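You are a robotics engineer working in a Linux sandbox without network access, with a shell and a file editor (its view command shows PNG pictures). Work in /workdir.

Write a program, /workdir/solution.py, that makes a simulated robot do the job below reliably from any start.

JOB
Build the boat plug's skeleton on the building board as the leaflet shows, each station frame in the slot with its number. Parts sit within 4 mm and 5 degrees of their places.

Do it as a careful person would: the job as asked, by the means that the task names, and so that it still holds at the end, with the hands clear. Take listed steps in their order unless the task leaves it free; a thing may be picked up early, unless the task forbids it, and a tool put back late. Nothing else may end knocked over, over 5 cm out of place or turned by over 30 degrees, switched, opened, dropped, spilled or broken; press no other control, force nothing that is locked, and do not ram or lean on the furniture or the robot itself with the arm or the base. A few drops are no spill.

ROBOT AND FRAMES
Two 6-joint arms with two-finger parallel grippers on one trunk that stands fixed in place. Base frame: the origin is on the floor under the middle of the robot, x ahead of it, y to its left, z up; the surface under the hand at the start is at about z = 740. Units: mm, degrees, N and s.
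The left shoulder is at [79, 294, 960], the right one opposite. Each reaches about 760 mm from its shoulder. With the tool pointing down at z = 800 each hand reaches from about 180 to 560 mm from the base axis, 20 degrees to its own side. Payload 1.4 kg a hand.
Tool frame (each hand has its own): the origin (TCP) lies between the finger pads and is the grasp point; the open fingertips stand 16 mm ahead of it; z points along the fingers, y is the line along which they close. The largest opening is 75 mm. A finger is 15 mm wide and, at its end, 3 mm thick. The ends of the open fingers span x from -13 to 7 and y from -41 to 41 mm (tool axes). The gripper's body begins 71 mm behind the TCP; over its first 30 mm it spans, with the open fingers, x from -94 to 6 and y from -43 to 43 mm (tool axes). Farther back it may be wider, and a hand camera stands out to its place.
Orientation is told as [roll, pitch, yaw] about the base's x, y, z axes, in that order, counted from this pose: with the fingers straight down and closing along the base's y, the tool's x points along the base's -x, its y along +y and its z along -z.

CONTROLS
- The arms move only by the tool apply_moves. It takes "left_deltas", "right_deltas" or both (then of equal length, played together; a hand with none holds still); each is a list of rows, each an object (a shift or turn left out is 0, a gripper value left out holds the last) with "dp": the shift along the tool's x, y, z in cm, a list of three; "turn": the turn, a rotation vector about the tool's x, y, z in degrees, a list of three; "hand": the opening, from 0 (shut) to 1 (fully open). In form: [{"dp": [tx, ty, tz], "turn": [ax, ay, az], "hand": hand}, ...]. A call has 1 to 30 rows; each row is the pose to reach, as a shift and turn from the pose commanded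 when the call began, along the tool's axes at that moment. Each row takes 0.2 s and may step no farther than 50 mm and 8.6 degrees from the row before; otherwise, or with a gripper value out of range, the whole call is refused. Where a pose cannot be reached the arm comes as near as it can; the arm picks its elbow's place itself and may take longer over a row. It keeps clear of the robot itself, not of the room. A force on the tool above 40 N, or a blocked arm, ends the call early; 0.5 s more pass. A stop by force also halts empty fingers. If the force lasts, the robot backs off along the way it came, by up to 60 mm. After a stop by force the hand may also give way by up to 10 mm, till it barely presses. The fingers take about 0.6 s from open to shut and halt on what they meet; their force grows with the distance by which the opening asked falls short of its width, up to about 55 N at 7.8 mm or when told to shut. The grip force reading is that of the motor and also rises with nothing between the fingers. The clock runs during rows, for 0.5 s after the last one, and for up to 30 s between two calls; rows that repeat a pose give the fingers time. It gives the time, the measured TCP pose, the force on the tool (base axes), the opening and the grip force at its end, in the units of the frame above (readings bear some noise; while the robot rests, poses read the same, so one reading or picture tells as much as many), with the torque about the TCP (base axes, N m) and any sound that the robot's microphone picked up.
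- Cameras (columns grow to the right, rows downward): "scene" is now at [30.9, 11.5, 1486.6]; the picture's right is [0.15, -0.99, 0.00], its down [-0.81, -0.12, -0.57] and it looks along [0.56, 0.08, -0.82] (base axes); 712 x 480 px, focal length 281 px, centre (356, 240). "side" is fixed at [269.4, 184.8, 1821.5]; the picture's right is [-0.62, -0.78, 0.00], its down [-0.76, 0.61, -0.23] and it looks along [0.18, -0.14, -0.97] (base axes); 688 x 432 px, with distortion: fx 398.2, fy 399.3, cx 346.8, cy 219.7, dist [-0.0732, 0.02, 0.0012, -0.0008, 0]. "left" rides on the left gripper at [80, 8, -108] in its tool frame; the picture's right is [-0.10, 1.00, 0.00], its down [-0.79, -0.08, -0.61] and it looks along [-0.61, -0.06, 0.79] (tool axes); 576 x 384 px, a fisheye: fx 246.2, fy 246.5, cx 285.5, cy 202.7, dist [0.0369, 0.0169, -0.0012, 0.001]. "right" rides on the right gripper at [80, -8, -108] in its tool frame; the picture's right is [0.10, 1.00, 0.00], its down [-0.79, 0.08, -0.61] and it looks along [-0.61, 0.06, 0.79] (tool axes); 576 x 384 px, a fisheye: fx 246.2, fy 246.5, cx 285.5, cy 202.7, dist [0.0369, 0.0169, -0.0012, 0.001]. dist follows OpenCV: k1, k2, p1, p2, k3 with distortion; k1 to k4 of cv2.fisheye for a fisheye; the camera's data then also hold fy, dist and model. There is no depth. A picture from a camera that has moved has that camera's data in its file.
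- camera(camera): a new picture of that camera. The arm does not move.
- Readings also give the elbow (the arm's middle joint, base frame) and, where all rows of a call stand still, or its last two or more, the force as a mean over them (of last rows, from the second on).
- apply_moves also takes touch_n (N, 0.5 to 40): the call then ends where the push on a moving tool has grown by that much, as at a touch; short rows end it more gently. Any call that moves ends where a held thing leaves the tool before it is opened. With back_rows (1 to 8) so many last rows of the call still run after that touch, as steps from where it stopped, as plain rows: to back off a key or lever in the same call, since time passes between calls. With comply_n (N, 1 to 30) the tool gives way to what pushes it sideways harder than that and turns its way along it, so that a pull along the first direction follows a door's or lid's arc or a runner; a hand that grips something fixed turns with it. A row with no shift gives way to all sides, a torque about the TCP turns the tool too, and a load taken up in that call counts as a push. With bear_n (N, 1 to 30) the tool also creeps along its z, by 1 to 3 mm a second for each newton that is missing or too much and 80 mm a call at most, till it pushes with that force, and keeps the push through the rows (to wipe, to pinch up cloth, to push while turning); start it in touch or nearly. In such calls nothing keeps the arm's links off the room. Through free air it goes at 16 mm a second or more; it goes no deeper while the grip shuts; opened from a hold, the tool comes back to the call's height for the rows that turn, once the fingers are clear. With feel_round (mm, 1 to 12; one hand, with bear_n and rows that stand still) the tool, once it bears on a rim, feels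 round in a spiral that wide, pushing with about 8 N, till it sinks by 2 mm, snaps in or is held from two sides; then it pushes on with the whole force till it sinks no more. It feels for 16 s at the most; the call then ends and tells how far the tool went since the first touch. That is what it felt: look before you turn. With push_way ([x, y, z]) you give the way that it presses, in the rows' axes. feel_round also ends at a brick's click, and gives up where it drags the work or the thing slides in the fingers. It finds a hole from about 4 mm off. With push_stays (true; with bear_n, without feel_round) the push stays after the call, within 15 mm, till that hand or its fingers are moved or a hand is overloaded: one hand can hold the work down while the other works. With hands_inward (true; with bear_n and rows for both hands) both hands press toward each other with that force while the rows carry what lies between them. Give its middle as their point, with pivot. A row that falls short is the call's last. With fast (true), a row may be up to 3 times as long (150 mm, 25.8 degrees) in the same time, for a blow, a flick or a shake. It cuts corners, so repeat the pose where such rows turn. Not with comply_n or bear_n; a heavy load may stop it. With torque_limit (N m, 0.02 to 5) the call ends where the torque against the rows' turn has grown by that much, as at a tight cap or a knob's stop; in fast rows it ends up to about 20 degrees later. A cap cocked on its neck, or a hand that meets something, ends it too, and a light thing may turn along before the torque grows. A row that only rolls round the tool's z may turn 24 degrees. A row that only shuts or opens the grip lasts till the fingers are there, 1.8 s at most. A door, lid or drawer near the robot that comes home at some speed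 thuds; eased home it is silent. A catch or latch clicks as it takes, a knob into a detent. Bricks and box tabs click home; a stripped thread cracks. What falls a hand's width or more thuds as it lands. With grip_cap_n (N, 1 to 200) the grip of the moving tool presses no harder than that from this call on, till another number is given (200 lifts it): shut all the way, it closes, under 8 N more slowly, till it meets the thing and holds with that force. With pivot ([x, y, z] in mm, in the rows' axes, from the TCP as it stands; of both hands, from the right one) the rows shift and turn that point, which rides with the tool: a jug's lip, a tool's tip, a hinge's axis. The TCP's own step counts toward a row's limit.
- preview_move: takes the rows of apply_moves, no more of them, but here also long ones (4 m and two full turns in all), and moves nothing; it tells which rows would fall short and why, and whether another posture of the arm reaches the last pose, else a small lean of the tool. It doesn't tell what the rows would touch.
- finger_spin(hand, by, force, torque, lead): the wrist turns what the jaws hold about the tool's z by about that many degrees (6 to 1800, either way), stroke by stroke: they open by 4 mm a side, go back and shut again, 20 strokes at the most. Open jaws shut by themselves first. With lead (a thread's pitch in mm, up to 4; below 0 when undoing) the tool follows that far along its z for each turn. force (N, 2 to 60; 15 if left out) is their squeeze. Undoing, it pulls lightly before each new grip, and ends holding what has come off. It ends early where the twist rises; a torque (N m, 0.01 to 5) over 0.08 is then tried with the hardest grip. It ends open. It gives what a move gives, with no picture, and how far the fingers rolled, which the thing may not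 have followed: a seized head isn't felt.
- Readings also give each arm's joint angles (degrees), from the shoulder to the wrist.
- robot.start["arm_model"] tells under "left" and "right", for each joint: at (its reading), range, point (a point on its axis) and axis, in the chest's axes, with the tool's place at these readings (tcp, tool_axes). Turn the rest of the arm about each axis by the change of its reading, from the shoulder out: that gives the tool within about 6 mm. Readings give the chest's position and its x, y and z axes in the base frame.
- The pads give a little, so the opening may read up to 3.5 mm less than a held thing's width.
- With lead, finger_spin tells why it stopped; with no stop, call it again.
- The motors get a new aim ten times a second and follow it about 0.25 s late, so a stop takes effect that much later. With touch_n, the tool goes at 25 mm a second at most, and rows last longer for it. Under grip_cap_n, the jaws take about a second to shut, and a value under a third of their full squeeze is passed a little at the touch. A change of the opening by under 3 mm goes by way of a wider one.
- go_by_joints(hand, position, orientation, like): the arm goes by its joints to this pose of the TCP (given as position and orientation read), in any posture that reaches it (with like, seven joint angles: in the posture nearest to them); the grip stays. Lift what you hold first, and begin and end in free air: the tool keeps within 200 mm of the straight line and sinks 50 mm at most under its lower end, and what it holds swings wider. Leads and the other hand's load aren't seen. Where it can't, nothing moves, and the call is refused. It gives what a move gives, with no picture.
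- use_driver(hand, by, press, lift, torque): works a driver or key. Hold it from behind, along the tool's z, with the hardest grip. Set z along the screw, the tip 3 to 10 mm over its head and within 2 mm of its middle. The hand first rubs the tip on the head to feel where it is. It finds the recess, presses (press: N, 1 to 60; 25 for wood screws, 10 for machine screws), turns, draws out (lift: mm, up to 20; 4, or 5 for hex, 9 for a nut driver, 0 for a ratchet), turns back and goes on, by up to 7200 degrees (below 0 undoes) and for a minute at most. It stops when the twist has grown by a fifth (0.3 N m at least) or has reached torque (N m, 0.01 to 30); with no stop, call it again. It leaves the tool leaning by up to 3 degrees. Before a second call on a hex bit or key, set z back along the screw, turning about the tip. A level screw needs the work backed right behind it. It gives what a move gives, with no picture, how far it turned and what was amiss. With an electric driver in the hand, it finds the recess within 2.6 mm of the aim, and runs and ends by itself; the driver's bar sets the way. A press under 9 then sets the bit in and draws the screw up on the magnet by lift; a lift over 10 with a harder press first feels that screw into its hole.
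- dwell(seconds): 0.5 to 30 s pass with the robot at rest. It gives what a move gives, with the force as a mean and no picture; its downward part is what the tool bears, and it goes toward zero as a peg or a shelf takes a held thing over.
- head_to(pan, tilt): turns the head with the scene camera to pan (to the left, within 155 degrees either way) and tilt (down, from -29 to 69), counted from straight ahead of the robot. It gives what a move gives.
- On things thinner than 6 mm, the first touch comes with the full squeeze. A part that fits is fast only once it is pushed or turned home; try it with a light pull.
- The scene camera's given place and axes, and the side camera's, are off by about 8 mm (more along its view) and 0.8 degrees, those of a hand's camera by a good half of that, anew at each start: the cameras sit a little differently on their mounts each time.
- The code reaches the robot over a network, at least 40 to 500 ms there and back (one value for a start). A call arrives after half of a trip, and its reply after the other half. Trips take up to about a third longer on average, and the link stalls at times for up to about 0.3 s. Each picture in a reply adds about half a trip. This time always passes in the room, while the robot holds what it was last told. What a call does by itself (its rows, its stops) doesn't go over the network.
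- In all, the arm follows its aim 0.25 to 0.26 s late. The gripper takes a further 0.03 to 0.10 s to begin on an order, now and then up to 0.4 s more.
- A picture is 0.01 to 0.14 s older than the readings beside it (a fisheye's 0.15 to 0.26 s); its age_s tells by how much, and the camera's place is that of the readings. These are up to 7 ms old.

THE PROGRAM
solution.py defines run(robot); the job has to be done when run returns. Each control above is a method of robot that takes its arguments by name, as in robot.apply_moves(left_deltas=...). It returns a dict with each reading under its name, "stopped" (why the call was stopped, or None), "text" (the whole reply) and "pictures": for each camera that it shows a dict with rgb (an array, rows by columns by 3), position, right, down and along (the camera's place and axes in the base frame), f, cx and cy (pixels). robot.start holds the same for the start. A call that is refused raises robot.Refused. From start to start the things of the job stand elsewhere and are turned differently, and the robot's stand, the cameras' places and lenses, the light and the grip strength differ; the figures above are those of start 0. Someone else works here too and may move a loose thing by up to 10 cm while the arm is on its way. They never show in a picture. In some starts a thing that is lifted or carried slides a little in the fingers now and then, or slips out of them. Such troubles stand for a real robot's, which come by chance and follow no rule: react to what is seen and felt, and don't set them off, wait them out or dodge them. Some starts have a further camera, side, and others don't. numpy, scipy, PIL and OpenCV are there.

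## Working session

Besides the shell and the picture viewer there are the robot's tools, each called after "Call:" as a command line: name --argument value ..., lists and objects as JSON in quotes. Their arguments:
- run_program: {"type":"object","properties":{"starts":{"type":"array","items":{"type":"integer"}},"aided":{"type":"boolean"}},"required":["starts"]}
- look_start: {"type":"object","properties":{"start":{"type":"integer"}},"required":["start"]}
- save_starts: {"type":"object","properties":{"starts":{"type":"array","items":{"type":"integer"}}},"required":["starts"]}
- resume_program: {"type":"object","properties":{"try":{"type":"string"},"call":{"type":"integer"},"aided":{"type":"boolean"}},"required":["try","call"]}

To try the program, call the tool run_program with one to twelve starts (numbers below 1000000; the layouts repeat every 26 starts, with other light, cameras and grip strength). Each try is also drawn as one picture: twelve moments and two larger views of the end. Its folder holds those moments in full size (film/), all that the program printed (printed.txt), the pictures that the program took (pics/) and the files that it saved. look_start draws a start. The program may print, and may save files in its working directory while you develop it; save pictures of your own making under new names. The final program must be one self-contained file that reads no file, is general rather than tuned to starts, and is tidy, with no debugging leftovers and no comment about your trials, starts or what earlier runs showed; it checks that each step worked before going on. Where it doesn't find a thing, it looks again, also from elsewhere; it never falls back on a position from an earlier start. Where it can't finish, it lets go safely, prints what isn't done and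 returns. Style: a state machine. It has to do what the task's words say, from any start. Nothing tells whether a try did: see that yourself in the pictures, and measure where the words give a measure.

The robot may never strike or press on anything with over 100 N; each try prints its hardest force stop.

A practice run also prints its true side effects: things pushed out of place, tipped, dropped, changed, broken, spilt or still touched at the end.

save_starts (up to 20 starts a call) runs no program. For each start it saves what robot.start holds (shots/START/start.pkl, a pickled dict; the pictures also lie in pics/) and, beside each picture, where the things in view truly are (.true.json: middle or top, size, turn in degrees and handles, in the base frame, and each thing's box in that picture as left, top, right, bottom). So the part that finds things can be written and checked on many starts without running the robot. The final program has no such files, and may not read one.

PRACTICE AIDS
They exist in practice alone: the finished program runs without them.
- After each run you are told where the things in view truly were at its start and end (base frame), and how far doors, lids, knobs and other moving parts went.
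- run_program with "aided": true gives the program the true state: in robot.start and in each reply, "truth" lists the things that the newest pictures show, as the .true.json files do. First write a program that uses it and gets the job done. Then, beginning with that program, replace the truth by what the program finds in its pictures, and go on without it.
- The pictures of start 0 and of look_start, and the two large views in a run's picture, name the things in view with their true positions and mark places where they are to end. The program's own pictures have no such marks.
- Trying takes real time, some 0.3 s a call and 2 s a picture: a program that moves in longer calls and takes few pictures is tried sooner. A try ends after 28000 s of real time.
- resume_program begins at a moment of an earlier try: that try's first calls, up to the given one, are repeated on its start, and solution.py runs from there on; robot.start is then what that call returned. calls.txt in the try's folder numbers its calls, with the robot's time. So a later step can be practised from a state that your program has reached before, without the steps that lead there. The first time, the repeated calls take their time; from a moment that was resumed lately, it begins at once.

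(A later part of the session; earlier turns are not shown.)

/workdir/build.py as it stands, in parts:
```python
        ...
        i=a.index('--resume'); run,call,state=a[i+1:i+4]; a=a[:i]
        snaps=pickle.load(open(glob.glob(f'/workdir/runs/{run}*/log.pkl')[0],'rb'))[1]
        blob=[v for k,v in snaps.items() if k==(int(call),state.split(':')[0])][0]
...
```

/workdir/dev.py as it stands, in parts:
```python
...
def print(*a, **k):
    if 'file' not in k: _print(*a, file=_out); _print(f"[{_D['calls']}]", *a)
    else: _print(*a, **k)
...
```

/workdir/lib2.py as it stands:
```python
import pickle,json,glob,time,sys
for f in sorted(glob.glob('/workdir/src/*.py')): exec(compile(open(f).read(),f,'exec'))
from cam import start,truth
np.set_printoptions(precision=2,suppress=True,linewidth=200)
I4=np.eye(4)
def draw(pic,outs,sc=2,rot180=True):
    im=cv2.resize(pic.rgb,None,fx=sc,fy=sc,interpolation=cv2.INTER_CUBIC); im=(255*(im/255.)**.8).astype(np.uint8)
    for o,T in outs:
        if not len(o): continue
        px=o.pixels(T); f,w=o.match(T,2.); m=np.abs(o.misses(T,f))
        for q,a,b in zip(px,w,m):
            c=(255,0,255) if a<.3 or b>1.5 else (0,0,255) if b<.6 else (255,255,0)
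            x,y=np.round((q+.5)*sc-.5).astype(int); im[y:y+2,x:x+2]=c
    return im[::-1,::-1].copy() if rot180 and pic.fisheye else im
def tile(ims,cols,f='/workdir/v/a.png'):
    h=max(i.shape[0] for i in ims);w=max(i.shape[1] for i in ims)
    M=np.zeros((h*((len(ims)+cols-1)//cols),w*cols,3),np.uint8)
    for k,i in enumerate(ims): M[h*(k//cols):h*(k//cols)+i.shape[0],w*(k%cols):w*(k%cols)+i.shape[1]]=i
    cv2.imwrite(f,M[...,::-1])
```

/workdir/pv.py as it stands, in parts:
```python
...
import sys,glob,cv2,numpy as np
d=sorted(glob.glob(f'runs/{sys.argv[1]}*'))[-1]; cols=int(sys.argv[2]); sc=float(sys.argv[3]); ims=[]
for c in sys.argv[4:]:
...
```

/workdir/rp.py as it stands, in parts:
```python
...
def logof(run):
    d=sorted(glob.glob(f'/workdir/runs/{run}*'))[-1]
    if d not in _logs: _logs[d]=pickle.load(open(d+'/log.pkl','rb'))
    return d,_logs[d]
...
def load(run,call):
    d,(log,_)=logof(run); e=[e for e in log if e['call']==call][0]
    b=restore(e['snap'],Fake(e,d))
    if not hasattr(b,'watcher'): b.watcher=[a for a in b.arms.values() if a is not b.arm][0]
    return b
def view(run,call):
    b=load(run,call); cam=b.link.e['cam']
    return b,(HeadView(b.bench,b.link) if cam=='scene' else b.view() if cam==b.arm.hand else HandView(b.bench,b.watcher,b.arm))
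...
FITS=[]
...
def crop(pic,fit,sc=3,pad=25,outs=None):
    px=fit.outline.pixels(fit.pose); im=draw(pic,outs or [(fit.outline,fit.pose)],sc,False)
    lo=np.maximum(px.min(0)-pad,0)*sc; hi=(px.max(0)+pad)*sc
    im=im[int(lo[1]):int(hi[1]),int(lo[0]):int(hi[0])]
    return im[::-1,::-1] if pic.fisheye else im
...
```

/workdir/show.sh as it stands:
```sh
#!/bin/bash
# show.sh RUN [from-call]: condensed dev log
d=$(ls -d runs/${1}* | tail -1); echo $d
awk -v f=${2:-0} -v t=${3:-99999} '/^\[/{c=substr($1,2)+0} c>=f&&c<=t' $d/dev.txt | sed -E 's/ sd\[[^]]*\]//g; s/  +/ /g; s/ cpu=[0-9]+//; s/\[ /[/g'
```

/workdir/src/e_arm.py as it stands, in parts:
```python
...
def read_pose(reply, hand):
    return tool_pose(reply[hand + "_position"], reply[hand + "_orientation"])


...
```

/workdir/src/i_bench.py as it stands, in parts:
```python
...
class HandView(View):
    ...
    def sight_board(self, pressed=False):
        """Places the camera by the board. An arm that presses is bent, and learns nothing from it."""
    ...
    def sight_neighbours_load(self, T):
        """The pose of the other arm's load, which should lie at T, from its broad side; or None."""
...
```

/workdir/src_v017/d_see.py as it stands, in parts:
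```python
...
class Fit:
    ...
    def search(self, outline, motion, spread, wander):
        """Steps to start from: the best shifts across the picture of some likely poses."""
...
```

Call:
run_program --starts '[2,4,6,8,11,12]' --aided true

```text
start 2: the program ran to its end; ended at 899 s after 415 calls; force stops 0; side effects: none; picture: runs/018_start2/film.png
truly, at the start (base frame, mm): first station frame middle [490.0, -345.0, 782.0], turned -90.0 degrees; second station frame middle [490.0, 295.0, 786.0], turned -90.0 degrees; third station frame middle [490.0, -395.0, 789.0], turned -90.0 degrees; fourth station frame middle [490.0, 395.0, 789.0], turned -90.0 degrees; fifth station frame middle [490.0, -295.0, 788.0], turned -90.0 degrees; sixth station frame middle [490.0, 345.0, 784.0], turned -90.0 degrees; stern block middle [305.0, 279.0, 773.0], turned 151.0 degrees; bow block middle [301.0, -269.0, 773.0], turned -177.0 degrees; curved stringer middle [319.0, 0.0, 747.0], turned -90.0 degrees; curved stringer middle [254.0, 15.0, 747.0], turned -89.0 degrees; keel fin middle [334.0, -384.0, 767.0], turned -62.0 degrees; rudder middle [382.0, 421.0, 761.0], turned -120.0 degrees; keel batten middle [385.0, 7.0, 760.0], turned 91.0 degrees
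truly, at the end (base frame, mm): first station frame middle [490.0, 135.0, 791.0], turned -90.0 degrees; second station frame middle [490.0, 81.0, 795.0], turned -90.0 degrees; third station frame middle [490.0, 27.0, 798.0], turned -90.0 degrees; fourth station frame middle [490.0, -27.0, 798.0], turned -90.0 degrees; fifth station frame middle [490.0, -81.0, 797.0], turned -90.0 degrees; sixth station frame middle [490.0, -135.0, 793.0], turned -90.0 degrees; stern block middle [490.0, 183.0, 791.0], turned -90.0 degrees; bow block middle [490.0, -193.0, 791.0], turned -90.0 degrees; curved stringer middle [447.0, 1.0, 806.0], turned 93.0 degrees; curved stringer middle [533.0, 1.0, 806.0], turned -93.0 degrees; keel fin middle [490.0, -6.0, 867.0], turned -90.0 degrees; rudder middle [489.0, 141.0, 846.0], turned -90.0 degrees; keel batten middle [490.0, -1.0, 831.0], turned -90.0 degrees
[415] calls 415 pics 124 real 1059

start 4: the program ran to its end; ended at 747 s after 403 calls; force stops 0; side effects: none; picture: runs/018_start4/film.png
truly, at the start (base frame, mm): first station frame middle [490.0, -345.0, 782.0], turned -90.0 degrees; second station frame middle [490.0, 295.0, 786.0], turned -90.0 degrees; third station frame middle [490.0, -395.0, 789.0], turned -90.0 degrees; fourth station frame middle [490.0, 395.0, 789.0], turned -90.0 degrees; fifth station frame middle [490.0, -295.0, 788.0], turned -90.0 degrees; sixth station frame middle [490.0, 345.0, 784.0], turned -90.0 degrees; stern block middle [259.0, 303.0, 773.0], turned -155.0 degrees; bow block middle [345.0, -510.0, 773.0], turned -108.0 degrees; curved stringer middle [332.0, 139.0, 747.0], turned -90.0 degrees; curved stringer middle [257.0, 63.0, 747.0], turned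 -93.0 degrees; keel fin middle [318.0, -254.0, 767.0], turned -51.0 degrees; rudder middle [344.0, 338.0, 761.0], turned 16.0 degrees; keel batten middle [390.0, 10.0, 760.0], turned -93.0 degrees
truly, at the end (base frame, mm): first station frame middle [490.0, 135.0, 791.0], turned -90.0 degrees; second station frame middle [490.0, 81.0, 795.0], turned -90.0 degrees; third station frame middle [490.0, 27.0, 798.0], turned -90.0 degrees; fourth station frame middle [490.0, -27.0, 798.0], turned -90.0 degrees; fifth station frame middle [490.0, -81.0, 797.0], turned -90.0 degrees; sixth station frame middle [490.0, -135.0, 793.0], turned -90.0 degrees; stern block middle [490.0, 184.0, 792.0], turned -90.0 degrees; bow block middle [490.0, -193.0, 791.0], turned -90.0 degrees; curved stringer middle [447.0, 1.0, 806.0], turned 93.0 degrees; curved stringer middle [533.0, -1.0, 806.0], turned -93.0 degrees; keel fin middle [489.0, -2.0, 866.0], turned -90.0 degrees; rudder middle [489.0, 146.0, 846.0], turned -91.0 degrees; keel batten middle [490.0, 3.0, 831.0], turned -90.0 degrees
[403] calls 403 pics 127 real 927

start 6: the program ran to its end; ended at 693 s after 354 calls; force stops 0; side effects: hull stringer is still touched; picture: runs/018_start6/film.png
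truly, at the start (base frame, mm): first station frame middle [490.0, -295.0, 782.0], turned -90.0 degrees; second station frame middle [490.0, 345.0, 786.0], turned -90.0 degrees; third station frame middle [490.0, -345.0, 789.0], turned -90.0 degrees; fourth station frame middle [490.0, 445.0, 789.0], turned -90.0 degrees; fifth station frame middle [490.0, -245.0, 788.0], turned -90.0 degrees; sixth station frame middle [490.0, 395.0, 784.0], turned -90.0 degrees; stern block middle [325.0, 505.0, 773.0], turned 150.0 degrees; bow block middle [313.0, -174.0, 773.0], turned -85.0 degrees; curved stringer middle [319.0, 50.0, 747.0], turned -90.0 degrees; curved stringer middle [256.0, 98.0, 747.0], turned -90.0 degrees; keel fin middle [342.0, -305.0, 767.0], turned -66.0 degrees; rudder middle [263.0, 368.0, 761.0], turned -8.0 degrees; keel batten middle [371.0, 98.0, 760.0], turned 95.0 degrees
truly, at the end (base frame, mm): first station frame middle [490.0, 185.0, 791.0], turned -90.0 degrees; second station frame middle [490.0, 131.0, 795.0], turned -90.0 degrees; third station frame middle [490.0, 77.0, 798.0], turned -90.0 degrees; fourth station frame middle [490.0, 23.0, 798.0], turned -90.0 degrees; fifth station frame middle [490.0, -31.0, 797.0], turned -90.0 degrees; sixth station frame middle [490.0, -85.0, 793.0], turned -90.0 degrees; stern block middle [490.0, 234.0, 791.0], turned -90.0 degrees; bow block middle [490.0, -143.0, 791.0], turned -90.0 degrees; curved stringer middle [533.0, 49.0, 806.0], turned -93.0 degrees; curved stringer middle [447.0, 102.0, 847.0], turned 87.0 degrees; keel fin middle [342.0, -305.0, 767.0], turned -66.0 degrees; rudder middle [263.0, 368.0, 761.0], turned -8.0 degrees; keel batten middle [371.0, 98.0, 760.0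], turned 95.0 degrees; leaflet middle [787.0, 132.0, 873.0], turned -94.0 degrees
[354] Setback: the stringer does not go in.
[354] calls 354 pics 112 real 837

start 8: the program ran to its end; ended at 737 s after 394 calls; force stops 0; side effects: none; picture: runs/018_start8/film.png
truly, at the start (base frame, mm): first station frame middle [490.0, -345.0, 782.0], turned -90.0 degrees; second station frame middle [490.0, 295.0, 786.0], turned -90.0 degrees; third station frame middle [490.0, -395.0, 789.0], turned -90.0 degrees; fourth station frame middle [490.0, 395.0, 789.0], turned -90.0 degrees; fifth station frame middle [490.0, -295.0, 788.0], turned -90.0 degrees; sixth station frame middle [490.0, 345.0, 784.0], turned -90.0 degrees; stern block middle [337.0, 224.0, 773.0], turned -77.0 degrees; bow block middle [321.0, -243.0, 773.0], turned -108.0 degrees; curved stringer middle [319.0, 0.0, 747.0], turned -90.0 degrees; curved stringer middle [259.0, -16.0, 747.0], turned -90.0 degrees; keel fin middle [339.0, -360.0, 767.0], turned -86.0 degrees; rudder middle [294.0, 388.0, 761.0], turned 39.0 degrees; keel batten middle [368.0, 4.0, 760.0], turned -87.0 degrees; leaflet middle [742.0, 136.0, 873.0], turned -73.0 degrees
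truly, at the end (base frame, mm): first station frame middle [490.0, 135.0, 791.0], turned -90.0 degrees; second station frame middle [490.0, 81.0, 795.0], turned -90.0 degrees; third station frame middle [490.0, 27.0, 798.0], turned -90.0 degrees; fourth station frame middle [490.0, -27.0, 798.0], turned -90.0 degrees; fifth station frame middle [490.0, -81.0, 797.0], turned -90.0 degrees; sixth station frame middle [490.0, -135.0, 793.0], turned -90.0 degrees; stern block middle [490.0, 183.0, 791.0], turned -90.0 degrees; bow block middle [490.0, -193.0, 791.0], turned -90.0 degrees; curved stringer middle [447.0, 2.0, 806.0], turned 93.0 degrees; curved stringer middle [533.0, -1.0, 806.0], turned -93.0 degrees; keel fin middle [490.0, -5.0, 866.0], turned -90.0 degrees; rudder middle [489.0, 143.0, 846.0], turned -90.0 degrees; keel batten middle [490.0, 0.0, 831.0], turned -90.0 degrees
[394] calls 394 pics 125 real 885

start 11: the program ran to its end; ended at 921 s after 432 calls; force stops 0; side effects: none; picture: runs/018_start11/film.png
truly, at the start (base frame, mm): first station frame middle [490.0, -395.0, 782.0], turned -90.0 degrees; second station frame middle [490.0, 245.0, 786.0], turned -90.0 degrees; third station frame middle [490.0, -445.0, 789.0], turned -90.0 degrees; fourth station frame middle [490.0, 345.0, 789.0], turned -90.0 degrees; fifth station frame middle [490.0, -345.0, 788.0], turned -90.0 degrees; sixth station frame middle [490.0, 295.0, 784.0], turned -90.0 degrees; stern block middle [303.0, 314.0, 773.0], turned 38.0 degrees; bow block middle [293.0, -326.0, 773.0], turned -98.0 degrees; curved stringer middle [319.0, -50.0, 747.0], turned -90.0 degrees; curved stringer middle [272.0, -36.0, 747.0], turned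 -90.0 degrees; keel fin middle [364.0, -331.0, 767.0], turned -82.0 degrees; rudder middle [368.0, 197.0, 761.0], turned 107.0 degrees; keel batten middle [378.0, -7.0, 760.0], turned 86.0 degrees
truly, at the end (base frame, mm): first station frame middle [490.0, 85.0, 791.0], turned -90.0 degrees; second station frame middle [490.0, 31.0, 795.0], turned -90.0 degrees; third station frame middle [490.0, -23.0, 798.0], turned -90.0 degrees; fourth station frame middle [490.0, -77.0, 798.0], turned -90.0 degrees; fifth station frame middle [490.0, -130.0, 797.0], turned -90.0 degrees; sixth station frame middle [490.0, -185.0, 793.0], turned -90.0 degrees; stern block middle [490.0, 134.0, 792.0], turned -90.0 degrees; bow block middle [490.0, -243.0, 791.0], turned -90.0 degrees; curved stringer middle [448.0, -52.0, 806.0], turned 93.0 degrees; curved stringer middle [532.0, -49.0, 806.0], turned -93.0 degrees; keel fin middle [491.0, -53.0, 866.0], turned -90.0 degrees; rudder middle [490.0, 95.0, 846.0], turned -90.0 degrees; keel batten middle [490.0, -48.0, 831.0], turned -90.0 degrees
[432] calls 432 pics 132 real 1095

start 12: the program ran to its end; ended at 793 s after 427 calls; force stops 0; side effects: none; picture: runs/018_start12/film.png
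truly, at the start (base frame, mm): first station frame middle [540.0, -395.0, 782.0], turned -90.0 degrees; second station frame middle [540.0, 245.0, 786.0], turned -90.0 degrees; third station frame middle [540.0, -445.0, 789.0], turned -90.0 degrees; fourth station frame middle [540.0, 345.0, 789.0], turned -90.0 degrees; fifth station frame middle [540.0, -345.0, 788.0], turned -90.0 degrees; sixth station frame middle [540.0, 295.0, 784.0], turned -90.0 degrees; stern block middle [397.0, 316.0, 773.0], turned -19.0 degrees; bow block middle [390.0, -530.0, 773.0], turned -68.0 degrees; curved stringer middle [369.0, -50.0, 747.0], turned -90.0 degrees; curved stringer middle [307.0, -66.0, 747.0], turned -91.0 degrees; keel fin middle [346.0, -403.0, 767.0], turned -99.0 degrees; rudder middle [421.0, 188.0, 761.0], turned -6.0 degrees; keel batten middle [434.0, -32.0, 760.0], turned -93.0 degrees
truly, at the end (base frame, mm): first station frame middle [540.0, 85.0, 791.0], turned -90.0 degrees; second station frame middle [540.0, 31.0, 795.0], turned -90.0 degrees; third station frame middle [540.0, -23.0, 798.0], turned -90.0 degrees; fourth station frame middle [540.0, -77.0, 798.0], turned -90.0 degrees; fifth station frame middle [540.0, -131.0, 797.0], turned -90.0 degrees; sixth station frame middle [540.0, -185.0, 793.0], turned -90.0 degrees; stern block middle [540.0, 133.0, 791.0], turned -90.0 degrees; bow block middle [540.0, -243.0, 791.0], turned -90.0 degrees; curved stringer middle [498.0, -50.0, 806.0], turned 93.0 degrees; curved stringer middle [583.0, -51.0, 806.0], turned -93.0 degrees; keel fin middle [541.0, -55.0, 866.0], turned -90.0 degrees; rudder middle [540.0, 93.0, 846.0], turned -90.0 degrees; keel batten middle [541.0, -50.0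, 831.0], turned -90.0 degrees
[427] calls 427 pics 130 real 980
```

View /workdir/runs/018_start4/film.png

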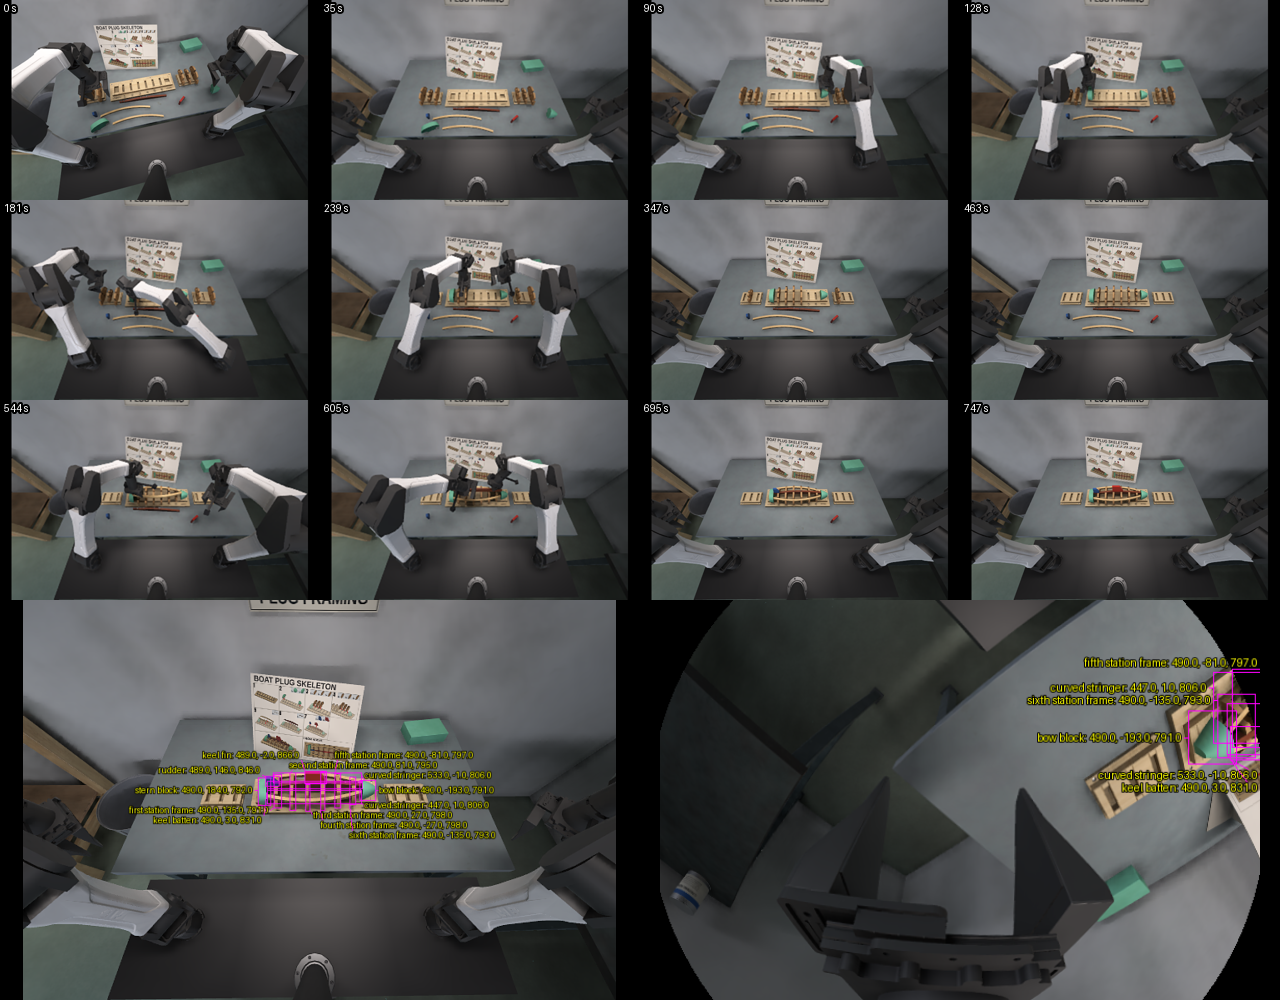

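```bash
cd /workdir; cp -r src src_v018; cat > summ.py <<'E'
# summ.py RUNPREFIX: per part: number of inserts, looks, final offset
import sys,glob,re
for d in sorted(glob.glob(f'runs/{sys.argv[1]}*')):
    try: L=open(d+'/dev.txt').read().splitlines()
    except: continue
    out=[];n=a=r=0;f=''
    for l in L:
        if ' insert ' in l and l[0]=='[': n+=1
        if '>>>> at' in l: a+=1
        if 'RELAY' in l: r+=1
        if 'Setback' in l or 'STOPPED' in l: out.append('{'+l.strip()[:70]+'}')
        m=re.search(r'FINAL (.*?) \[(.*)\]',l)
        if m:
            v=[float(x) for x in m[2].split()]
            nm=m[1].replace('frame ','f').replace(' block','').replace('keel ','')[:4]
            out.append(f"{nm}:{'R'*r}{n}/{a-n}({max(map(abs,v[:3])):.1f},{max(map(abs,v[3:])):.1f})"); n=a=r=0
    print(d[5:],' '.join(out))
E
python3 summ.py 018; ./show.sh 018_start6 | tail -75 | grep -E "side|>>>|plan|Setback|outlook|seated" | cut -c1-230
```

```text
018_start11 bow:1/2(0.6,0.1) ster:R1/1(0.3,0.5) f1:1/1(1.0,0.6) f2:1/2(0.7,0.4) f3:1/1(0.6,0.1) f4:1/1(0.3,0.3) f5:1/1(0.7,0.3) f6:R1/1(0.3,0.6) stri:1/1(0.2,0.4) stri:1/2(0.9,0.1) batt:2/3(0.2,0.0) rudd:1/1(1.1,0.9) fin:1/2(1.1,0.9)
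018_start12 bow:1/1(0.3,0.3) ster:1/1(0.4,0.1) f1:1/1(0.6,0.5) f2:1/1(0.5,0.2) f3:1/2(0.4,0.1) f4:2/3(0.6,0.2) f5:1/2(0.4,0.3) f6:R1/1(0.8,0.4) stri:1/1(0.5,0.3) stri:1/2(0.8,0.2) batt:1/1(0.7,0.3) rudd:1/1(0.1,0.3) fin:1/2(0.6,0.5)
018_start2 bow:1/2(0.7,0.1) ster:1/2(0.3,0.4) f1:1/1(0.2,0.4) f2:1/1(0.5,0.2) f3:1/2(0.4,0.1) f4:1/1(0.2,0.3) f5:1/1(0.4,0.1) f6:1/1(0.8,0.6) stri:1/2(1.7,0.3) stri:1/2(1.3,0.2) batt:R1/2(2.2,0.3) rudd:1/1(1.1,0.6) fin:1/1(1.2,1.8)
018_start4 bow:1/2(1.0,0.2) ster:1/2(0.6,0.9) f1:1/1(0.9,0.2) f2:1/1(0.4,0.4) f3:1/1(0.6,0.3) f4:1/1(0.5,0.4) f5:1/1(0.6,0.2) f6:2/3(0.7,0.1) stri:1/1(0.7,0.6) stri:1/2(1.1,0.3) batt:2/3(1.4,0.8) rudd:1/1(0.4,0.1) fin:1/1(1.6,0.6)
018_start6 bow:1/1(0.4,0.1) ster:R1/1(0.5,0.6) f1:R1/2(0.5,0.9) f2:1/1(0.6,0.2) f3:1/1(0.6,0.1) f4:1/2(0.3,0.4) f5:1/1(0.3,0.5) f6:1/1(0.5,0.8) stri:1/2(1.1,0.8) {Setback: the stringer does not go in.}
018_start8 bow:1/2(0.6,0.3) ster:1/2(0.4,0.5) f1:1/1(0.9,0.2) f2:1/2(0.6,0.3) f3:1/1(0.2,0.1) f4:1/2(0.5,0.2) f5:1/1(0.2,0.3) f6:2/3(0.5,0.5) stri:1/1(0.4,0.3) stri:1/1(1.0,0.1) batt:1/2(1.0,0.1) rudd:1/1(0.3,0.4) fin:1/1(1.0,0.5)
 outlook [272 -23 890][15 -35 -43]
 p326 side 0.52/198 [0.04 -0.49 0.36 -0.37 0.05 -0.06] TRUTH curved s est-true [0.2 -47.3 0. ] tilt 1 0.6 yaw 5.6
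 >>>> at [1.95 -0.58 45.47 -0.6 0.19 -0.4 ] F [0.5, -0.5, 0.6]
 p330 side 0.78/223 [0.31 0.66 -0.23 -0.15 -0.02 -0.05] TRUTH curved s est-true [-0.2 -47.9 0.4] tilt 0 0.3 yaw 5.1
 >>>> at [1.29 -0.76 19.9 -0.29 -0.13 0.11] F [-1.3, 0.9, 3.5]
 p333 side 0.72/201 [0.37 0.54 -2.48 -0.98 0.38 -0.09] TRUTH curved s est-true [1. -49.2 -0.7] tilt 1 1.3 yaw 5.4
 >>>> at [1.23 0.44 15.78 -1.34 -0.11 0.4 ] F [-0.2, -0.4, 7.0]
 p336 side 0.53/207 [-0.09 -0.02 0.01 -0.18 0.07 0.02] TRUTH curved s est-true [1.7 -48.9 -0.8] tilt 1 1.5 yaw 5.8
 >>>> at [-1.59 0.37 46.62 -1.47 0.34 0.83] F [-0.2, -0.1, -0.6]
 p340 side 0.73/189 [0.4 0.41 -3.29 -1.52 0.36 -0.11] TRUTH curved s est-true [0.3 -49.5 -1.8] tilt 2 1.6 yaw 5.0
 >>>> at [0.82 -0.4 15.71 -1.62 -0.09 0.07] F [-2.0, 0.5, 1.6]
 p343 side 0.74/202 [0.78 1.67 -1.9 -0.95 0.16 -0.17] TRUTH curved s est-true [0.5 -51.4 -1.9] tilt 3 2.8 yaw 5.1
 >>>> at [1.81 2.36 11.65 -2.75 -0.07 0.18] F [0.3, -0.6, 9.1]
 p346 side 0.57/218 [0.1 0.12 0.02 -0.2 -0.03 -0.04] TRUTH curved s est-true [0.7 -51.5 -2.7] tilt 3 3.0 yaw 5.5
 >>>> at [1.56 1.5 48.78 -3.01 -0.05 0.51] F [0.2, 0.2, -1.4]
 p350 side 0.79/219 [-0.06 -0.68 0.11 -0.11 -0.07 0.02] TRUTH curved s est-true [0.6 -50.8 0.2] tilt 1 0.8 yaw 5.0
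 >>>> at [1.54 -1.89 20.88 -0.08 -0.84 0.01] F [-2.7, 1.4, 1.3]
 p353 side 0.76/228 [0.21 0.21 -0.48 -0.14 -0.07 -0.03] TRUTH curved s est-true [0.6 -50.8 0.2] tilt 1 1.2 yaw 5.8
 >>>> at [2.71 0. 19.92 -0.17 -1.15 -0.2 ] F [0.3, -0.1, 5.9]
Setback: the stringer does not go in.
```

```bash
cd /workdir; ./show.sh 018_start6 285 327 | cut -c1-250
```

```text
runs/018_start6
[288] t=557 carry stringer real=660
[290] t=562 watch stringer real=664
 outlook [481 -31 892][12 -35 -1]
[292] t=570 align stringer real=674
 p293 board 0.79/815 [0.36 0.43 -0.29 -0.03 0.01 0.07]
 p293 load 0.91/97 [0.01 -0.18 0. 0.06 -0.02 0.01]
 TRUTH curved s est-true [0.3 -0.6 -0.1] tilt 1 0.6 yaw 0.3 w 11.1
 p294 board 0.79/1495 [1.9 -1.22 1.11 0.08 -0.12 -0.45]
 p294 side 0.73/332 [0.32 0.64 -0.25 0.03 0.23 0.16] TRUTH curved s est-true [0.7 -0. -0.3] tilt 1 0.6 yaw 0.4
 >>>> at [0.82 -0.21 44.14 0.58 0.12 0.39] F [-0.6, 0.1, -0.2]
 settle left dq [-0.01 0.72 -1.1 0.71 0.06 -0.08] d [0.35 0.22 -1.23] F [1.5, -0.5, -0.3]
[295] t=574 insert stringer real=680
 p297 board 0.78/727 [-0.95 -0.64 -0.23 0.01 0.07 -0.07]
 p297 load 0.85/73 [0.06 -0.32 0.08 0.01 0.25 0.09]
 TRUTH curved s est-true [-0.1 0.4 -0.7] tilt 0 0.3 yaw 0.2 w 11.1
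 p298 board 0.79/1448 [0.18 -0.05 0.13 0.01 -0.02 -0.04]
 p298 side 0.88/146 [0.03 -0.13 -0.17 -0.14 -0.44 -0.08] TRUTH curved s est-true [-0.1 0.3 -1. ] tilt 0 0.2 yaw 0.1
 >>>> at [0.08 -0.08 3.56 0.04 -0.15 0.08] F [-0.8, -0.2, 0.0]
 p300 board 0.64/721 [-0.76 -0.52 0.04 -0.08 0.82 0.05]
 p300 load 0.88/66 [0.09 -0.2 0.01 0.05 0.01 0.05]
 TRUTH curved s est-true [-0.2 -0.3 -1.7] tilt 1 1.4 yaw -0.4 w 11.1
 p301 board 0.69/1486 [0.25 0.27 0.26 0.05 -0.01 -0.04]
 p301 side 0.93/158 [-0. 0.58 0.88 -0.41 -0.24 0.05] TRUTH curved s est-true [-0.2 0.3 -0.8] tilt 1 1.7 yaw -0.3
 >>>> at [1.17 -1.15 0.04 -0.36 -1.67 -0.37] F [2.6, -0.5, 8.6]
[301] t=583 release stringer real=696
[303] t=588 inspect stringer real=700
 p304 board 0.79/1476 [-0.02 -0.04 0.15 -0. 0.01 -0.01]
 p304 seated stringer 0.92/159 [-0.11 -1.08 0.18 -0.16 -0.76 0.13]
 >>>> FINAL stringer [-0.11 -1.08 0.18 -0.16 -0.76 0.13]
[304] t=588 survey stringer real=701
 p311 find missing [] [0.98, 0.12, 0.97, 0.92, 0.92, 0.47, 0.98, 0.58]
[311] t=602 calibrate stringer real=711
[311] t=602 read_racks stringer real=711
[311] t=602 choose stringer real=711
 plan stringer left 12.0 final [275 -8 758][0 0 -100] [453 144 816][0 0 82]
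[311] t=602 approach stringer real=711
 p314 board 0.84/521 [0.82 -2.15 1.7 -0.36 -0.22 -0.12]
 p314 confirm stringer 0.93/131 [-1.67 -5.52 0.41 -0.16 0.05 5.44] | 0.06/268 [-1.73 0.63 -0.02 0.02 -0. 0.04]
[314] t=609 grasp stringer real=717
 settle left dq [-0.02 -0.14 0.13 -0. -0.05 0.05] d [-0.26 0.33 0.46] F [0.3, -0.9, -0.1]
 p319 load 0.89/125 [-0.27 0.02 0.03 0. 0.02 0.19]
 TRUTH curved s est-true [-3.2 46.3 0.9] tilt 0 0.2 yaw 4.7 w 11.1
[319] t=619 carry stringer real=724
[321] t=628 watch stringer real=735
 outlook [272 -23 890][15 -35 -43]
[324] t=635 align stringer real=742
 p325 board 0.76/720 [0.53 0.84 -0.45 -0.01 0.02 0.21]
 p325 load 0.70/69 [-0.49 0.05 0.04 0.02 0.03 0.28]
 TRUTH curved s est-true [0.2 -47.7 -0.4] tilt 1 0.3 yaw 5.6 w 11.1
 p326 board 0.82/801 [0.9 4.32 4.2 0.44 -0.32 0.18]
 p326 side 0.52/198 [0.04 -0.49 0.36 -0.37 0.05 -0.06] TRUTH curved s est-true [0.2 -47.3 0. ] tilt 1 0.6 yaw 5.6
 >>>> at [1.95 -0.58 45.47 -0.6 0.19 -0.4 ] F [0.5, -0.5, 0.6]
 settle left dq [-0.07 -0.12 0.15 -0.21 0.05 -0.08] d [0.39 0.57 0.17] F [-0.8, -0.1, 0.6]
[327] t=639 insert stringer real=751
 p329 board 0.72/741 [-0.64 -0.98 -0. -0.09 -0.01 -0.17]
 p329 load 0.75/62 [-0.15 0.02 0.01 0. 0.01 0.06]
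 TRUTH curved s est-true [0.1 -47.2 0.6] tilt 0 0.2 yaw 5.1 w 11.1
 p330 board 0.81/747 [0.07 -0.12 0.31 0.02 -0.02 -0.05]
 p330 side 0.78/223 [0.31 0.66 -0.23 -0.15 -0.02 -0.05] TRUTH curved s est-true [-0.2 -47.9 0.4] tilt 0 0.3 yaw 5.1
 >>>> at [1.29 -0.76 19.9 -0.29 -0.13 0.11] F [-1.3, 0.9, 3.5]
 p332 board 0.72/736 [-0.19 0.14 -0.68 -0.04 -0.29 -0.09]
 p332 load 0.77/61 [-0.13 0.02 0.02 0.01 0.02 0.05]
 TRUTH curved s est-true [1.4 -48.5 1.7] tilt 1 0.6 yaw 5.5 w 11.1
 p333 board 0.78/726 [0.16 0.28 0.41 0.05 -0.04 -0.03]
 p333 side 0.72/201 [0.37 0.54 -2.48 -0.98 0.38 -0.09] TRUTH curved s est-true [1. -49.2 -0.7] tilt 1 1.3 yaw 5.4
 >>>> at [1.23 0.44 15.78 -1.34 -0.11 0.4 ] F [-0.2, -0.4, 7.0]
 settle left dq [-0.04 0.56 -0.11 -0.55 0.01 0.07] d [2.05 -0.24 -3.28] F [-0.2, -0.1, -0.6]
```

```bash
cd /workdir; cat > moves.py <<'E'
# moves.py RUNPREFIX: true moves of things that were not held, and big in-hand steps
import sys,glob,pickle,re,numpy as np
for d in sorted(glob.glob(f'runs/{sys.argv[1]}*')):
    log,_=pickle.load(open(d+'/log.pkl','rb')); last={}; print(d)
    for e in log:
        tr=e['truth'] or []
        for t in tr:
            n=t['name']; c=np.array(t['centre'])
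            if 'stringer' in n:
                k=[k for k in last if 'stringer' in k]
                if len(k)<2 and all(np.linalg.norm(last[j][0]-c)>20 for j in k): n+=str(len(k))
                else: n=min(k,key=lambda j:np.linalg.norm(last[j][0]-c))
            held=min(np.linalg.norm(np.array(e['read'][h+'_position'])-c)+1000*(e['read'][h+'_width']>{'b':52,'s':32}.get(n[0] if 'block' in n else '',14)) for h in('left','right'))<170
            if n in last and not held and not last[n][2] and np.linalg.norm(c-last[n][0])>4: print('  ',e['call'],n,last[n][0],last[n][1],'->',c,t['yaw'],'tilt',t['tilt'])
            last[n]=(c,t['yaw'],held)
    for l in open(d+'/dev.txt'):
        m=re.search(r'(p\d+) (side|load) ([\d.]+)/(\d+) \[([^\]]*)\]',l)
        if m:
            v=np.array(m[5].split(),float)
            if np.abs(v[:3]).max()>3.4 or np.abs(v[3:]).max()>2.5 or float(m[3])<0.5: print('    ',re.sub(r' sd\[[^]]*\]| +(?= )','',l.strip())[:170])
E
python3 moves.py 018
```

```text
runs/018_start11
   328 curved stringer0 [448. -52. 806.] 93.0 -> [533. -49. 806.] -93.0 tilt 0
   335 curved stringer0 [533. -49. 806.] -93.0 -> [448. -52. 806.] 93.0 tilt 0
   335 curved stringer0 [448. -52. 806.] 93.0 -> [533. -49. 806.] -93.0 tilt 0
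   338 curved stringer0 [533. -49. 806.] -93.0 -> [448. -52. 806.] 93.0 tilt 0
   338 curved stringer0 [448. -52. 806.] 93.0 -> [533. -49. 806.] -93.0 tilt 0
   366 curved stringer0 [448. -52. 806.] 93.0 -> [532. -49. 806.] -93.0 tilt 0
   373 curved stringer0 [532. -49. 806.] -93.0 -> [448. -52. 806.] 93.0 tilt 0
   373 curved stringer0 [448. -52. 806.] 93.0 -> [532. -49. 806.] -93.0 tilt 0
   376 curved stringer0 [532. -49. 806.] -93.0 -> [448. -52. 806.] 93.0 tilt 0
   376 curved stringer0 [448. -52. 806.] 93.0 -> [532. -49. 806.] -93.0 tilt 0
   381 curved stringer0 [532. -49. 806.] -93.0 -> [448. -52. 806.] 93.0 tilt 0
   381 curved stringer0 [448. -52. 806.] 93.0 -> [532. -49. 806.] -93.0 tilt 0
   386 curved stringer0 [532. -49. 806.] -93.0 -> [448. -52. 806.] 93.0 tilt 0
   394 curved stringer0 [448. -52. 806.] 93.0 -> [532. -50. 806.] -93.0 tilt 0
   401 curved stringer0 [532. -50. 806.] -93.0 -> [448. -52. 806.] 93.0 tilt 0
   401 curved stringer0 [448. -52. 806.] 93.0 -> [532. -50. 806.] -93.0 tilt 0
   404 curved stringer0 [532. -50. 806.] -93.0 -> [448. -52. 806.] 93.0 tilt 0
   404 curved stringer0 [448. -52. 806.] 93.0 -> [532. -50. 806.] -93.0 tilt 0
   409 curved stringer0 [532. -50. 806.] -93.0 -> [448. -52. 806.] 93.0 tilt 0
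   409 curved stringer0 [448. -52. 806.] 93.0 -> [532. -50. 806.] -93.0 tilt 0
   425 curved stringer0 [448. -52. 806.] 93.0 -> [532. -49. 806.] -93.0 tilt 0
   432 curved stringer0 [532. -49. 806.] -93.0 -> [448. -52. 806.] 93.0 tilt 0
   432 curved stringer0 [448. -52. 806.] 93.0 -> [532. -49. 806.] -93.0 tilt 0
     p113 side 0.83/105 [ 3.66 -0.51 0.4 0.08 -0.18 -0.31] TRUTH first st est-true [ 0.3 -0.7 -1.4] tilt 1 1.3 yaw -0.8
     p138 side 0.79/129 [-1.92 -0.28 -5.08 -0.07 2.19 -0.09] TRUTH second s est-true [ 0.3 -0.3 0.1] tilt 3 2.9 yaw 0.0
     p261 load 0.48/191 [ 0.19 -0.28 0.12 -0.32 0.01 0.29]
runs/018_start12
   335 curved stringer0 [498. -50. 806.] 93.0 -> [584. -51. 806.] -93.0 tilt 0
   342 curved stringer0 [584. -51. 806.] -93.0 -> [498. -50. 806.] 93.0 tilt 0
   342 curved stringer0 [498. -50. 806.] 93.0 -> [584. -51. 806.] -93.0 tilt 0
   345 curved stringer0 [584. -51. 806.] -93.0 -> [498. -50. 806.] 93.0 tilt 0
   345 curved stringer0 [498. -50. 806.] 93.0 -> [584. -51. 806.] -93.0 tilt 0
   362 curved stringer0 [498. -50. 806.] 93.0 -> [583. -51. 806.] -93.0 tilt 0
   369 curved stringer0 [583. -51. 806.] -93.0 -> [498. -50. 806.] 93.0 tilt 0
   369 curved stringer0 [498. -50. 806.] 93.0 -> [583. -51. 806.] -93.0 tilt 0
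   372 curved stringer0 [583. -51. 806.] -93.0 -> [498. -50. 806.] 93.0 tilt 0
   372 curved stringer0 [498. -50. 806.] 93.0 -> [583. -51. 806.] -93.0 tilt 0
   377 curved stringer0 [583. -51. 806.] -93.0 -> [498. -50. 806.] 93.0 tilt 0
   377 curved stringer0 [498. -50. 806.] 93.0 -> [583. -51. 806.] -93.0 tilt 0
   390 curved stringer0 [498. -50. 806.] 93.0 -> [583. -51. 806.] -93.0 tilt 0
   397 curved stringer0 [583. -51. 806.] -93.0 -> [498. -50. 806.] 93.0 tilt 0
   397 curved stringer0 [498. -50. 806.] 93.0 -> [583. -51. 806.] -93.0 tilt 0
   399 curved stringer0 [583. -51. 806.] -93.0 -> [498. -50. 806.] 93.0 tilt 0
   399 curved stringer0 [498. -50. 806.] 93.0 -> [583. -51. 806.] -93.0 tilt 0
   404 curved stringer0 [583. -51. 806.] -93.0 -> [498. -50. 806.] 93.0 tilt 0
   404 curved stringer0 [498. -50. 806.] 93.0 -> [583. -51. 806.] -93.0 tilt 0
   420 curved stringer0 [498. -50. 806.] 93.0 -> [583. -51. 806.] -93.0 tilt 0
   427 curved stringer0 [583. -51. 806.] -93.0 -> [498. -50. 806.] 93.0 tilt 0
   427 curved stringer0 [498. -50. 806.] 93.0 -> [583. -51. 806.] -93.0 tilt 0
     p178 load 0.46/224 [-0.02 0.57 0.36 0.43 0.17 -0.35]
     p183 load 0.47/227 [ 0.02 0.13 0.11 0.09 0.05 -0.04]
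     p184 side 0.83/114 [ 4.64 -0.02 0.87 -0.14 -0.83 0.06] TRUTH fourth s est-true [ 0.5 0.3 -1.2] tilt 1 0.9 yaw -0.0
     p404 load 0.48/137 [ 0.13 -0.01 0.06 0.01 -0. -0. ]
runs/018_start2
   304 curved stringer0 [446.   1. 806.] 93.0 -> [533.   2. 806.] -93.0 tilt 0
   311 curved stringer0 [533.   2. 806.] -93.0 -> [446.   1. 806.] 93.0 tilt 0
   311 curved stringer0 [446.   1. 806.] 93.0 -> [533.   2. 806.] -93.0 tilt 0
   314 curved stringer0 [533.   2. 806.] -93.0 -> [446.   1. 806.] 93.0 tilt 0
   314 curved stringer0 [446.   1. 806.] 93.0 -> [533.   2. 806.] -93.0 tilt 0
   322 curved stringer0 [533.   2. 806.] -93.0 -> [447.   2. 806.] 93.0 tilt 0
   322 curved stringer0 [447.   2. 806.] 93.0 -> [533.   2. 806.] -93.0 tilt 0
   332 curved stringer0 [533.   2. 806.] -93.0 -> [447.   2. 806.] 93.0 tilt 0
   332 curved stringer0 [447.   2. 806.] 93.0 -> [533.   2. 806.] -93.0 tilt 0
   337 curved stringer0 [533.   2. 806.] -93.0 -> [447.   2. 806.] 93.0 tilt 0
   337 curved stringer0 [447.   2. 806.] 93.0 -> [533.   2. 806.] -93.0 tilt 0
   354 curved stringer0 [447.   1. 806.] 93.0 -> [532.   1. 806.] -93.0 tilt 0
   361 curved stringer0 [532.   1. 806.] -93.0 -> [447.   1. 806.] 93.0 tilt 0
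   361 curved stringer0 [447.   1. 806.] 93.0 -> [532.   1. 806.] -93.0 tilt 0
   363 curved stringer0 [532.   1. 806.] -93.0 -> [447.   1. 806.] 93.0 tilt 0
   363 curved stringer0 [447.   1. 806.] 93.0 -> [532.   1. 806.] -93.0 tilt 0
   368 curved stringer0 [532.   1. 806.] -93.0 -> [447.   1. 806.] 93.0 tilt 0
   368 curved stringer0 [447.   1. 806.] 93.0 -> [532.   1. 806.] -93.0 tilt 0
   373 curved stringer0 [532.   1. 806.] -93.0 -> [447.   1. 806.] 93.0 tilt 0
   381 curved stringer0 [447.   1. 806.] 93.0 -> [532.   1. 806.] -93.0 tilt 0
   388 curved stringer0 [532.   1. 806.] -93.0 -> [447.   1. 806.] 93.0 tilt 0
   388 curved stringer0 [447.   1. 806.] 93.0 -> [532.   1. 806.] -93.0 tilt 0
   390 curved stringer0 [532.   1. 806.] -93.0 -> [447.   1. 806.] 93.0 tilt 0
   390 curved stringer0 [447.   1. 806.] 93.0 -> [532.   1. 806.] -93.0 tilt 0
   395 curved stringer0 [532.   1. 806.] -93.0 -> [447.   1. 806.] 93.0 tilt 0
   395 curved stringer0 [447.   1. 806.] 93.0 -> [532.   1. 806.] -93.0 tilt 0
   408 curved stringer0 [447.   1. 806.] 93.0 -> [533.   1. 806.] -93.0 tilt 0
   415 curved stringer0 [533.   1. 806.] -93.0 -> [447.   1. 806.] 93.0 tilt 0
   415 curved stringer0 [447.   1. 806.] 93.0 -> [533.   1. 806.] -93.0 tilt 0
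     p151 load 0.45/263 [ 0.06 -0.6 0.09 -0.34 0.01 -0.19]
     p200 load 0.42/190 [ 0.11 0.02 0.16 -0.27 0.02 0.38]
     p205 load 0.40/205 [ 0.06 -0.27 0.09 -0.23 0.03 -0.15]
     p234 side 0.82/27 [ 4.51 0.13 0.83 0.15 -1.27 -0.02] TRUTH sixth st est-true [ 1.6 -0.2 -0.9] tilt 0 0.6 yaw -0.7
runs/018_start4
   304 curved stringer0 [447.   2. 806.] 93.0 -> [533.  -1. 806.] -93.0 tilt 0
   311 curved stringer0 [533.  -1. 806.] -93.0 -> [447.   2. 806.] 93.0 tilt 0
   311 curved stringer0 [447.   2. 806.] 93.0 -> [533.  -1. 806.] -93.0 tilt 0
   314 curved stringer0 [533.  -1. 806.] -93.0 -> [447.   2. 806.] 93.0 tilt 0
   314 curved stringer0 [447.   2. 806.] 93.0 -> [533.  -1. 806.] -93.0 tilt 0
   341 curved stringer0 [447.   1. 806.] 93.0 -> [533.  -2. 806.] -93.0 tilt 0
   348 curved stringer0 [533.  -2. 806.] -93.0 -> [447.   1. 806.] 93.0 tilt 0
   348 curved stringer0 [447.   1. 806.] 93.0 -> [533.  -2. 806.] -93.0 tilt 0
   350 curved stringer0 [533.  -2. 806.] -93.0 -> [447.   1. 806.] 93.0 tilt 0
   350 curved stringer0 [447.   1. 806.] 93.0 -> [533.  -2. 806.] -93.0 tilt 0
   355 curved stringer0 [533.  -2. 806.] -93.0 -> [447.   1. 806.] 93.0 tilt 0
   355 curved stringer0 [447.   1. 806.] 93.0 -> [533.  -2. 806.] -93.0 tilt 0
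   360 curved stringer0 [533.  -2. 806.] -93.0 -> [447.   1. 806.] 93.0 tilt 0
   360 curved stringer0 [447.   1. 806.] 93.0 -> [533.  -2. 806.] -93.0 tilt 0
   361 curved stringer0 [533.  -2. 806.] -93.0 -> [447.   1. 806.] 93.0 tilt 0
   361 curved stringer0 [447.   1. 806.] 93.0 -> [533.  -2. 806.] -93.0 tilt 0
   368 curved stringer0 [447.   1. 806.] 93.0 -> [533.  -1. 806.] -93.0 tilt 0
   375 curved stringer0 [533.  -1. 806.] -93.0 -> [447.   1. 806.] 93.0 tilt 0
   375 curved stringer0 [447.   1. 806.] 93.0 -> [533.  -1. 806.] -93.0 tilt 0
   378 curved stringer0 [533.  -1. 806.] -93.0 -> [447.   1. 806.] 93.0 tilt 0
   378 curved stringer0 [447.   1. 806.] 93.0 -> [533.  -1. 806.] -93.0 tilt 0
   383 curved stringer0 [533.  -1. 806.] -93.0 -> [447.   1. 806.] 93.0 tilt 0
   383 curved stringer0 [447.   1. 806.] 93.0 -> [533.  -1. 806.] -93.0 tilt 0
   396 curved stringer0 [447.   1. 806.] 93.0 -> [533.  -1. 806.] -93.0 tilt 0
   403 curved stringer0 [533.  -1. 806.] -93.0 -> [447.   1. 806.] 93.0 tilt 0
   403 curved stringer0 [447.   1. 806.] 93.0 -> [533.  -1. 806.] -93.0 tilt 0
     p100 load 0.45/111 [-0.04 0.27 -0.2 0.18 -0.06 0. ]
     p145 load 0.47/188 [ 0.03 -0.11 0.1 -0.77 0.01 0.38]
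     p149 load 0.43/192 [ 0.12 -0.28 0.24 -0.06 0.06 -0.29]
     p241 load 0.48/95 [ 0.04 -0.03 0.11 -0.08 0.01 0.39]
     p331 side 0.83/298 [-0.46 -0.15 -4.12 -2.16 -0.2 0.29] TRUTH keel bat est-true [ 0.8 0.5 -0.6] tilt 3 2.7 yaw -0.4
runs/018_start6
   314 curved stringer1 [256.  98. 747.] -90.0 -> [258.  44. 747.] -90.0 tilt 0
     p132 load 0.44/261 [-0.05 -0.13 0.02 -0.19 0.02 -0.04]
     p176 load 0.49/274 [ 0.03 -0.23 0.04 -0.13 0.01 -0.14]
     p182 load 0.35/190 [ 0.03 0.06 0.04 -0.63 0. 0.43] | 0.69/241 [ 2.09 -0.19 4.57 -0.01 -2.11 -0.14]
runs/018_start8
   303 curved stringer0 [446.   1. 806.] 93.0 -> [533.  -1. 806.] -93.0 tilt 0
   310 curved stringer0 [533.  -1. 806.] -93.0 -> [446.   1. 806.] 93.0 tilt 0
   310 curved stringer0 [446.   1. 806.] 93.0 -> [533.  -1. 806.] -93.0 tilt 0
   313 curved stringer0 [533.  -1. 806.] -93.0 -> [446.   1. 806.] 93.0 tilt 0
   313 curved stringer0 [446.   1. 806.] 93.0 -> [533.  -1. 806.] -93.0 tilt 0
   333 curved stringer0 [447.   2. 806.] 93.0 -> [533.  -1. 806.] -93.0 tilt 0
   340 curved stringer0 [533.  -1. 806.] -93.0 -> [447.   2. 806.] 93.0 tilt 0
   340 curved stringer0 [447.   2. 806.] 93.0 -> [533.  -1. 806.] -93.0 tilt 0
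   342 curved stringer0 [533.  -1. 806.] -93.0 -> [447.   2. 806.] 93.0 tilt 0
   342 curved stringer0 [447.   2. 806.] 93.0 -> [533.  -1. 806.] -93.0 tilt 0
   347 curved stringer0 [533.  -1. 806.] -93.0 -> [447.   2. 806.] 93.0 tilt 0
   347 curved stringer0 [447.   2. 806.] 93.0 -> [533.  -1. 806.] -93.0 tilt 0
   360 curved stringer0 [447.   2. 806.] 93.0 -> [533.  -1. 806.] -93.0 tilt 0
   367 curved stringer0 [533.  -1. 806.] -93.0 -> [447.   2. 806.] 93.0 tilt 0
   367 curved stringer0 [447.   2. 806.] 93.0 -> [533.  -1. 806.] -93.0 tilt 0
   369 curved stringer0 [533.  -1. 806.] -93.0 -> [447.   2. 806.] 93.0 tilt 0
   369 curved stringer0 [447.   2. 806.] 93.0 -> [533.  -1. 806.] -93.0 tilt 0
   374 curved stringer0 [533.  -1. 806.] -93.0 -> [447.   2. 806.] 93.0 tilt 0
   374 curved stringer0 [447.   2. 806.] 93.0 -> [533.  -1. 806.] -93.0 tilt 0
   387 curved stringer0 [447.   2. 806.] 93.0 -> [533.  -1. 806.] -93.0 tilt 0
   394 curved stringer0 [533.  -1. 806.] -93.0 -> [447.   2. 806.] 93.0 tilt 0
   394 curved stringer0 [447.   2. 806.] 93.0 -> [533.  -1. 806.] -93.0 tilt 0
     p374 load 0.46/141 [ 0.06 -0.09 0.04 0.02 -0.06 -0.23]
```

```bash
cd /workdir; python3 - <<'E'
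s=open('moves.py').read()
s=s.replace("""                k=[k for k in last if 'stringer' in k]
                if len(k)<2 and all(np.linalg.norm(last[j][0]-c)>20 for j in k): n+=str(len(k))
                else: n=min(k,key=lambda j:np.linalg.norm(last[j][0]-c))""","""                if c[2]>760: continue
                k=[k for k in last if 'stringer' in k]
                if len(k)<2 and all(np.linalg.norm(last[j][0]-c)>20 for j in k): n+=str(len(k))
                else: n=min(k,key=lambda j:np.linalg.norm(last[j][0]-c))""").replace(" or float(m[3])<0.5","")
open('moves.py','w').write(s)
E
cat > t15.py <<'E'
exec(open('rp.py').read())
import re
run='018_start8'; d,_=logof(run); ims=[]; seen=set()
for l in open(d+'/dev.txt'):
    m=re.search(r'p(\d+) side .*TRUTH (\w+)',l)
    if m and m[2] in('first','sixth','fifth','third') and m[2] not in seen:
        seen.add(m[2]); b,v=view(run,int(m[1])); v.sight_board(); FITS.clear(); v.sight_neighbours_load(b.arm.load_pose); f=FITS[0]
        print(m[1],m[2],f.score,f.count); ims.append(crop(v.picture,f,4,12)[:480,:800])
tile(ims,2)
E
python3 t15.py
```

```text
94 first 0.855512681262062 128
149 third 0.8497894342019349 149
202 fifth 0.8679507134718794 71
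230 sixth 0.8132950850303333 79
```

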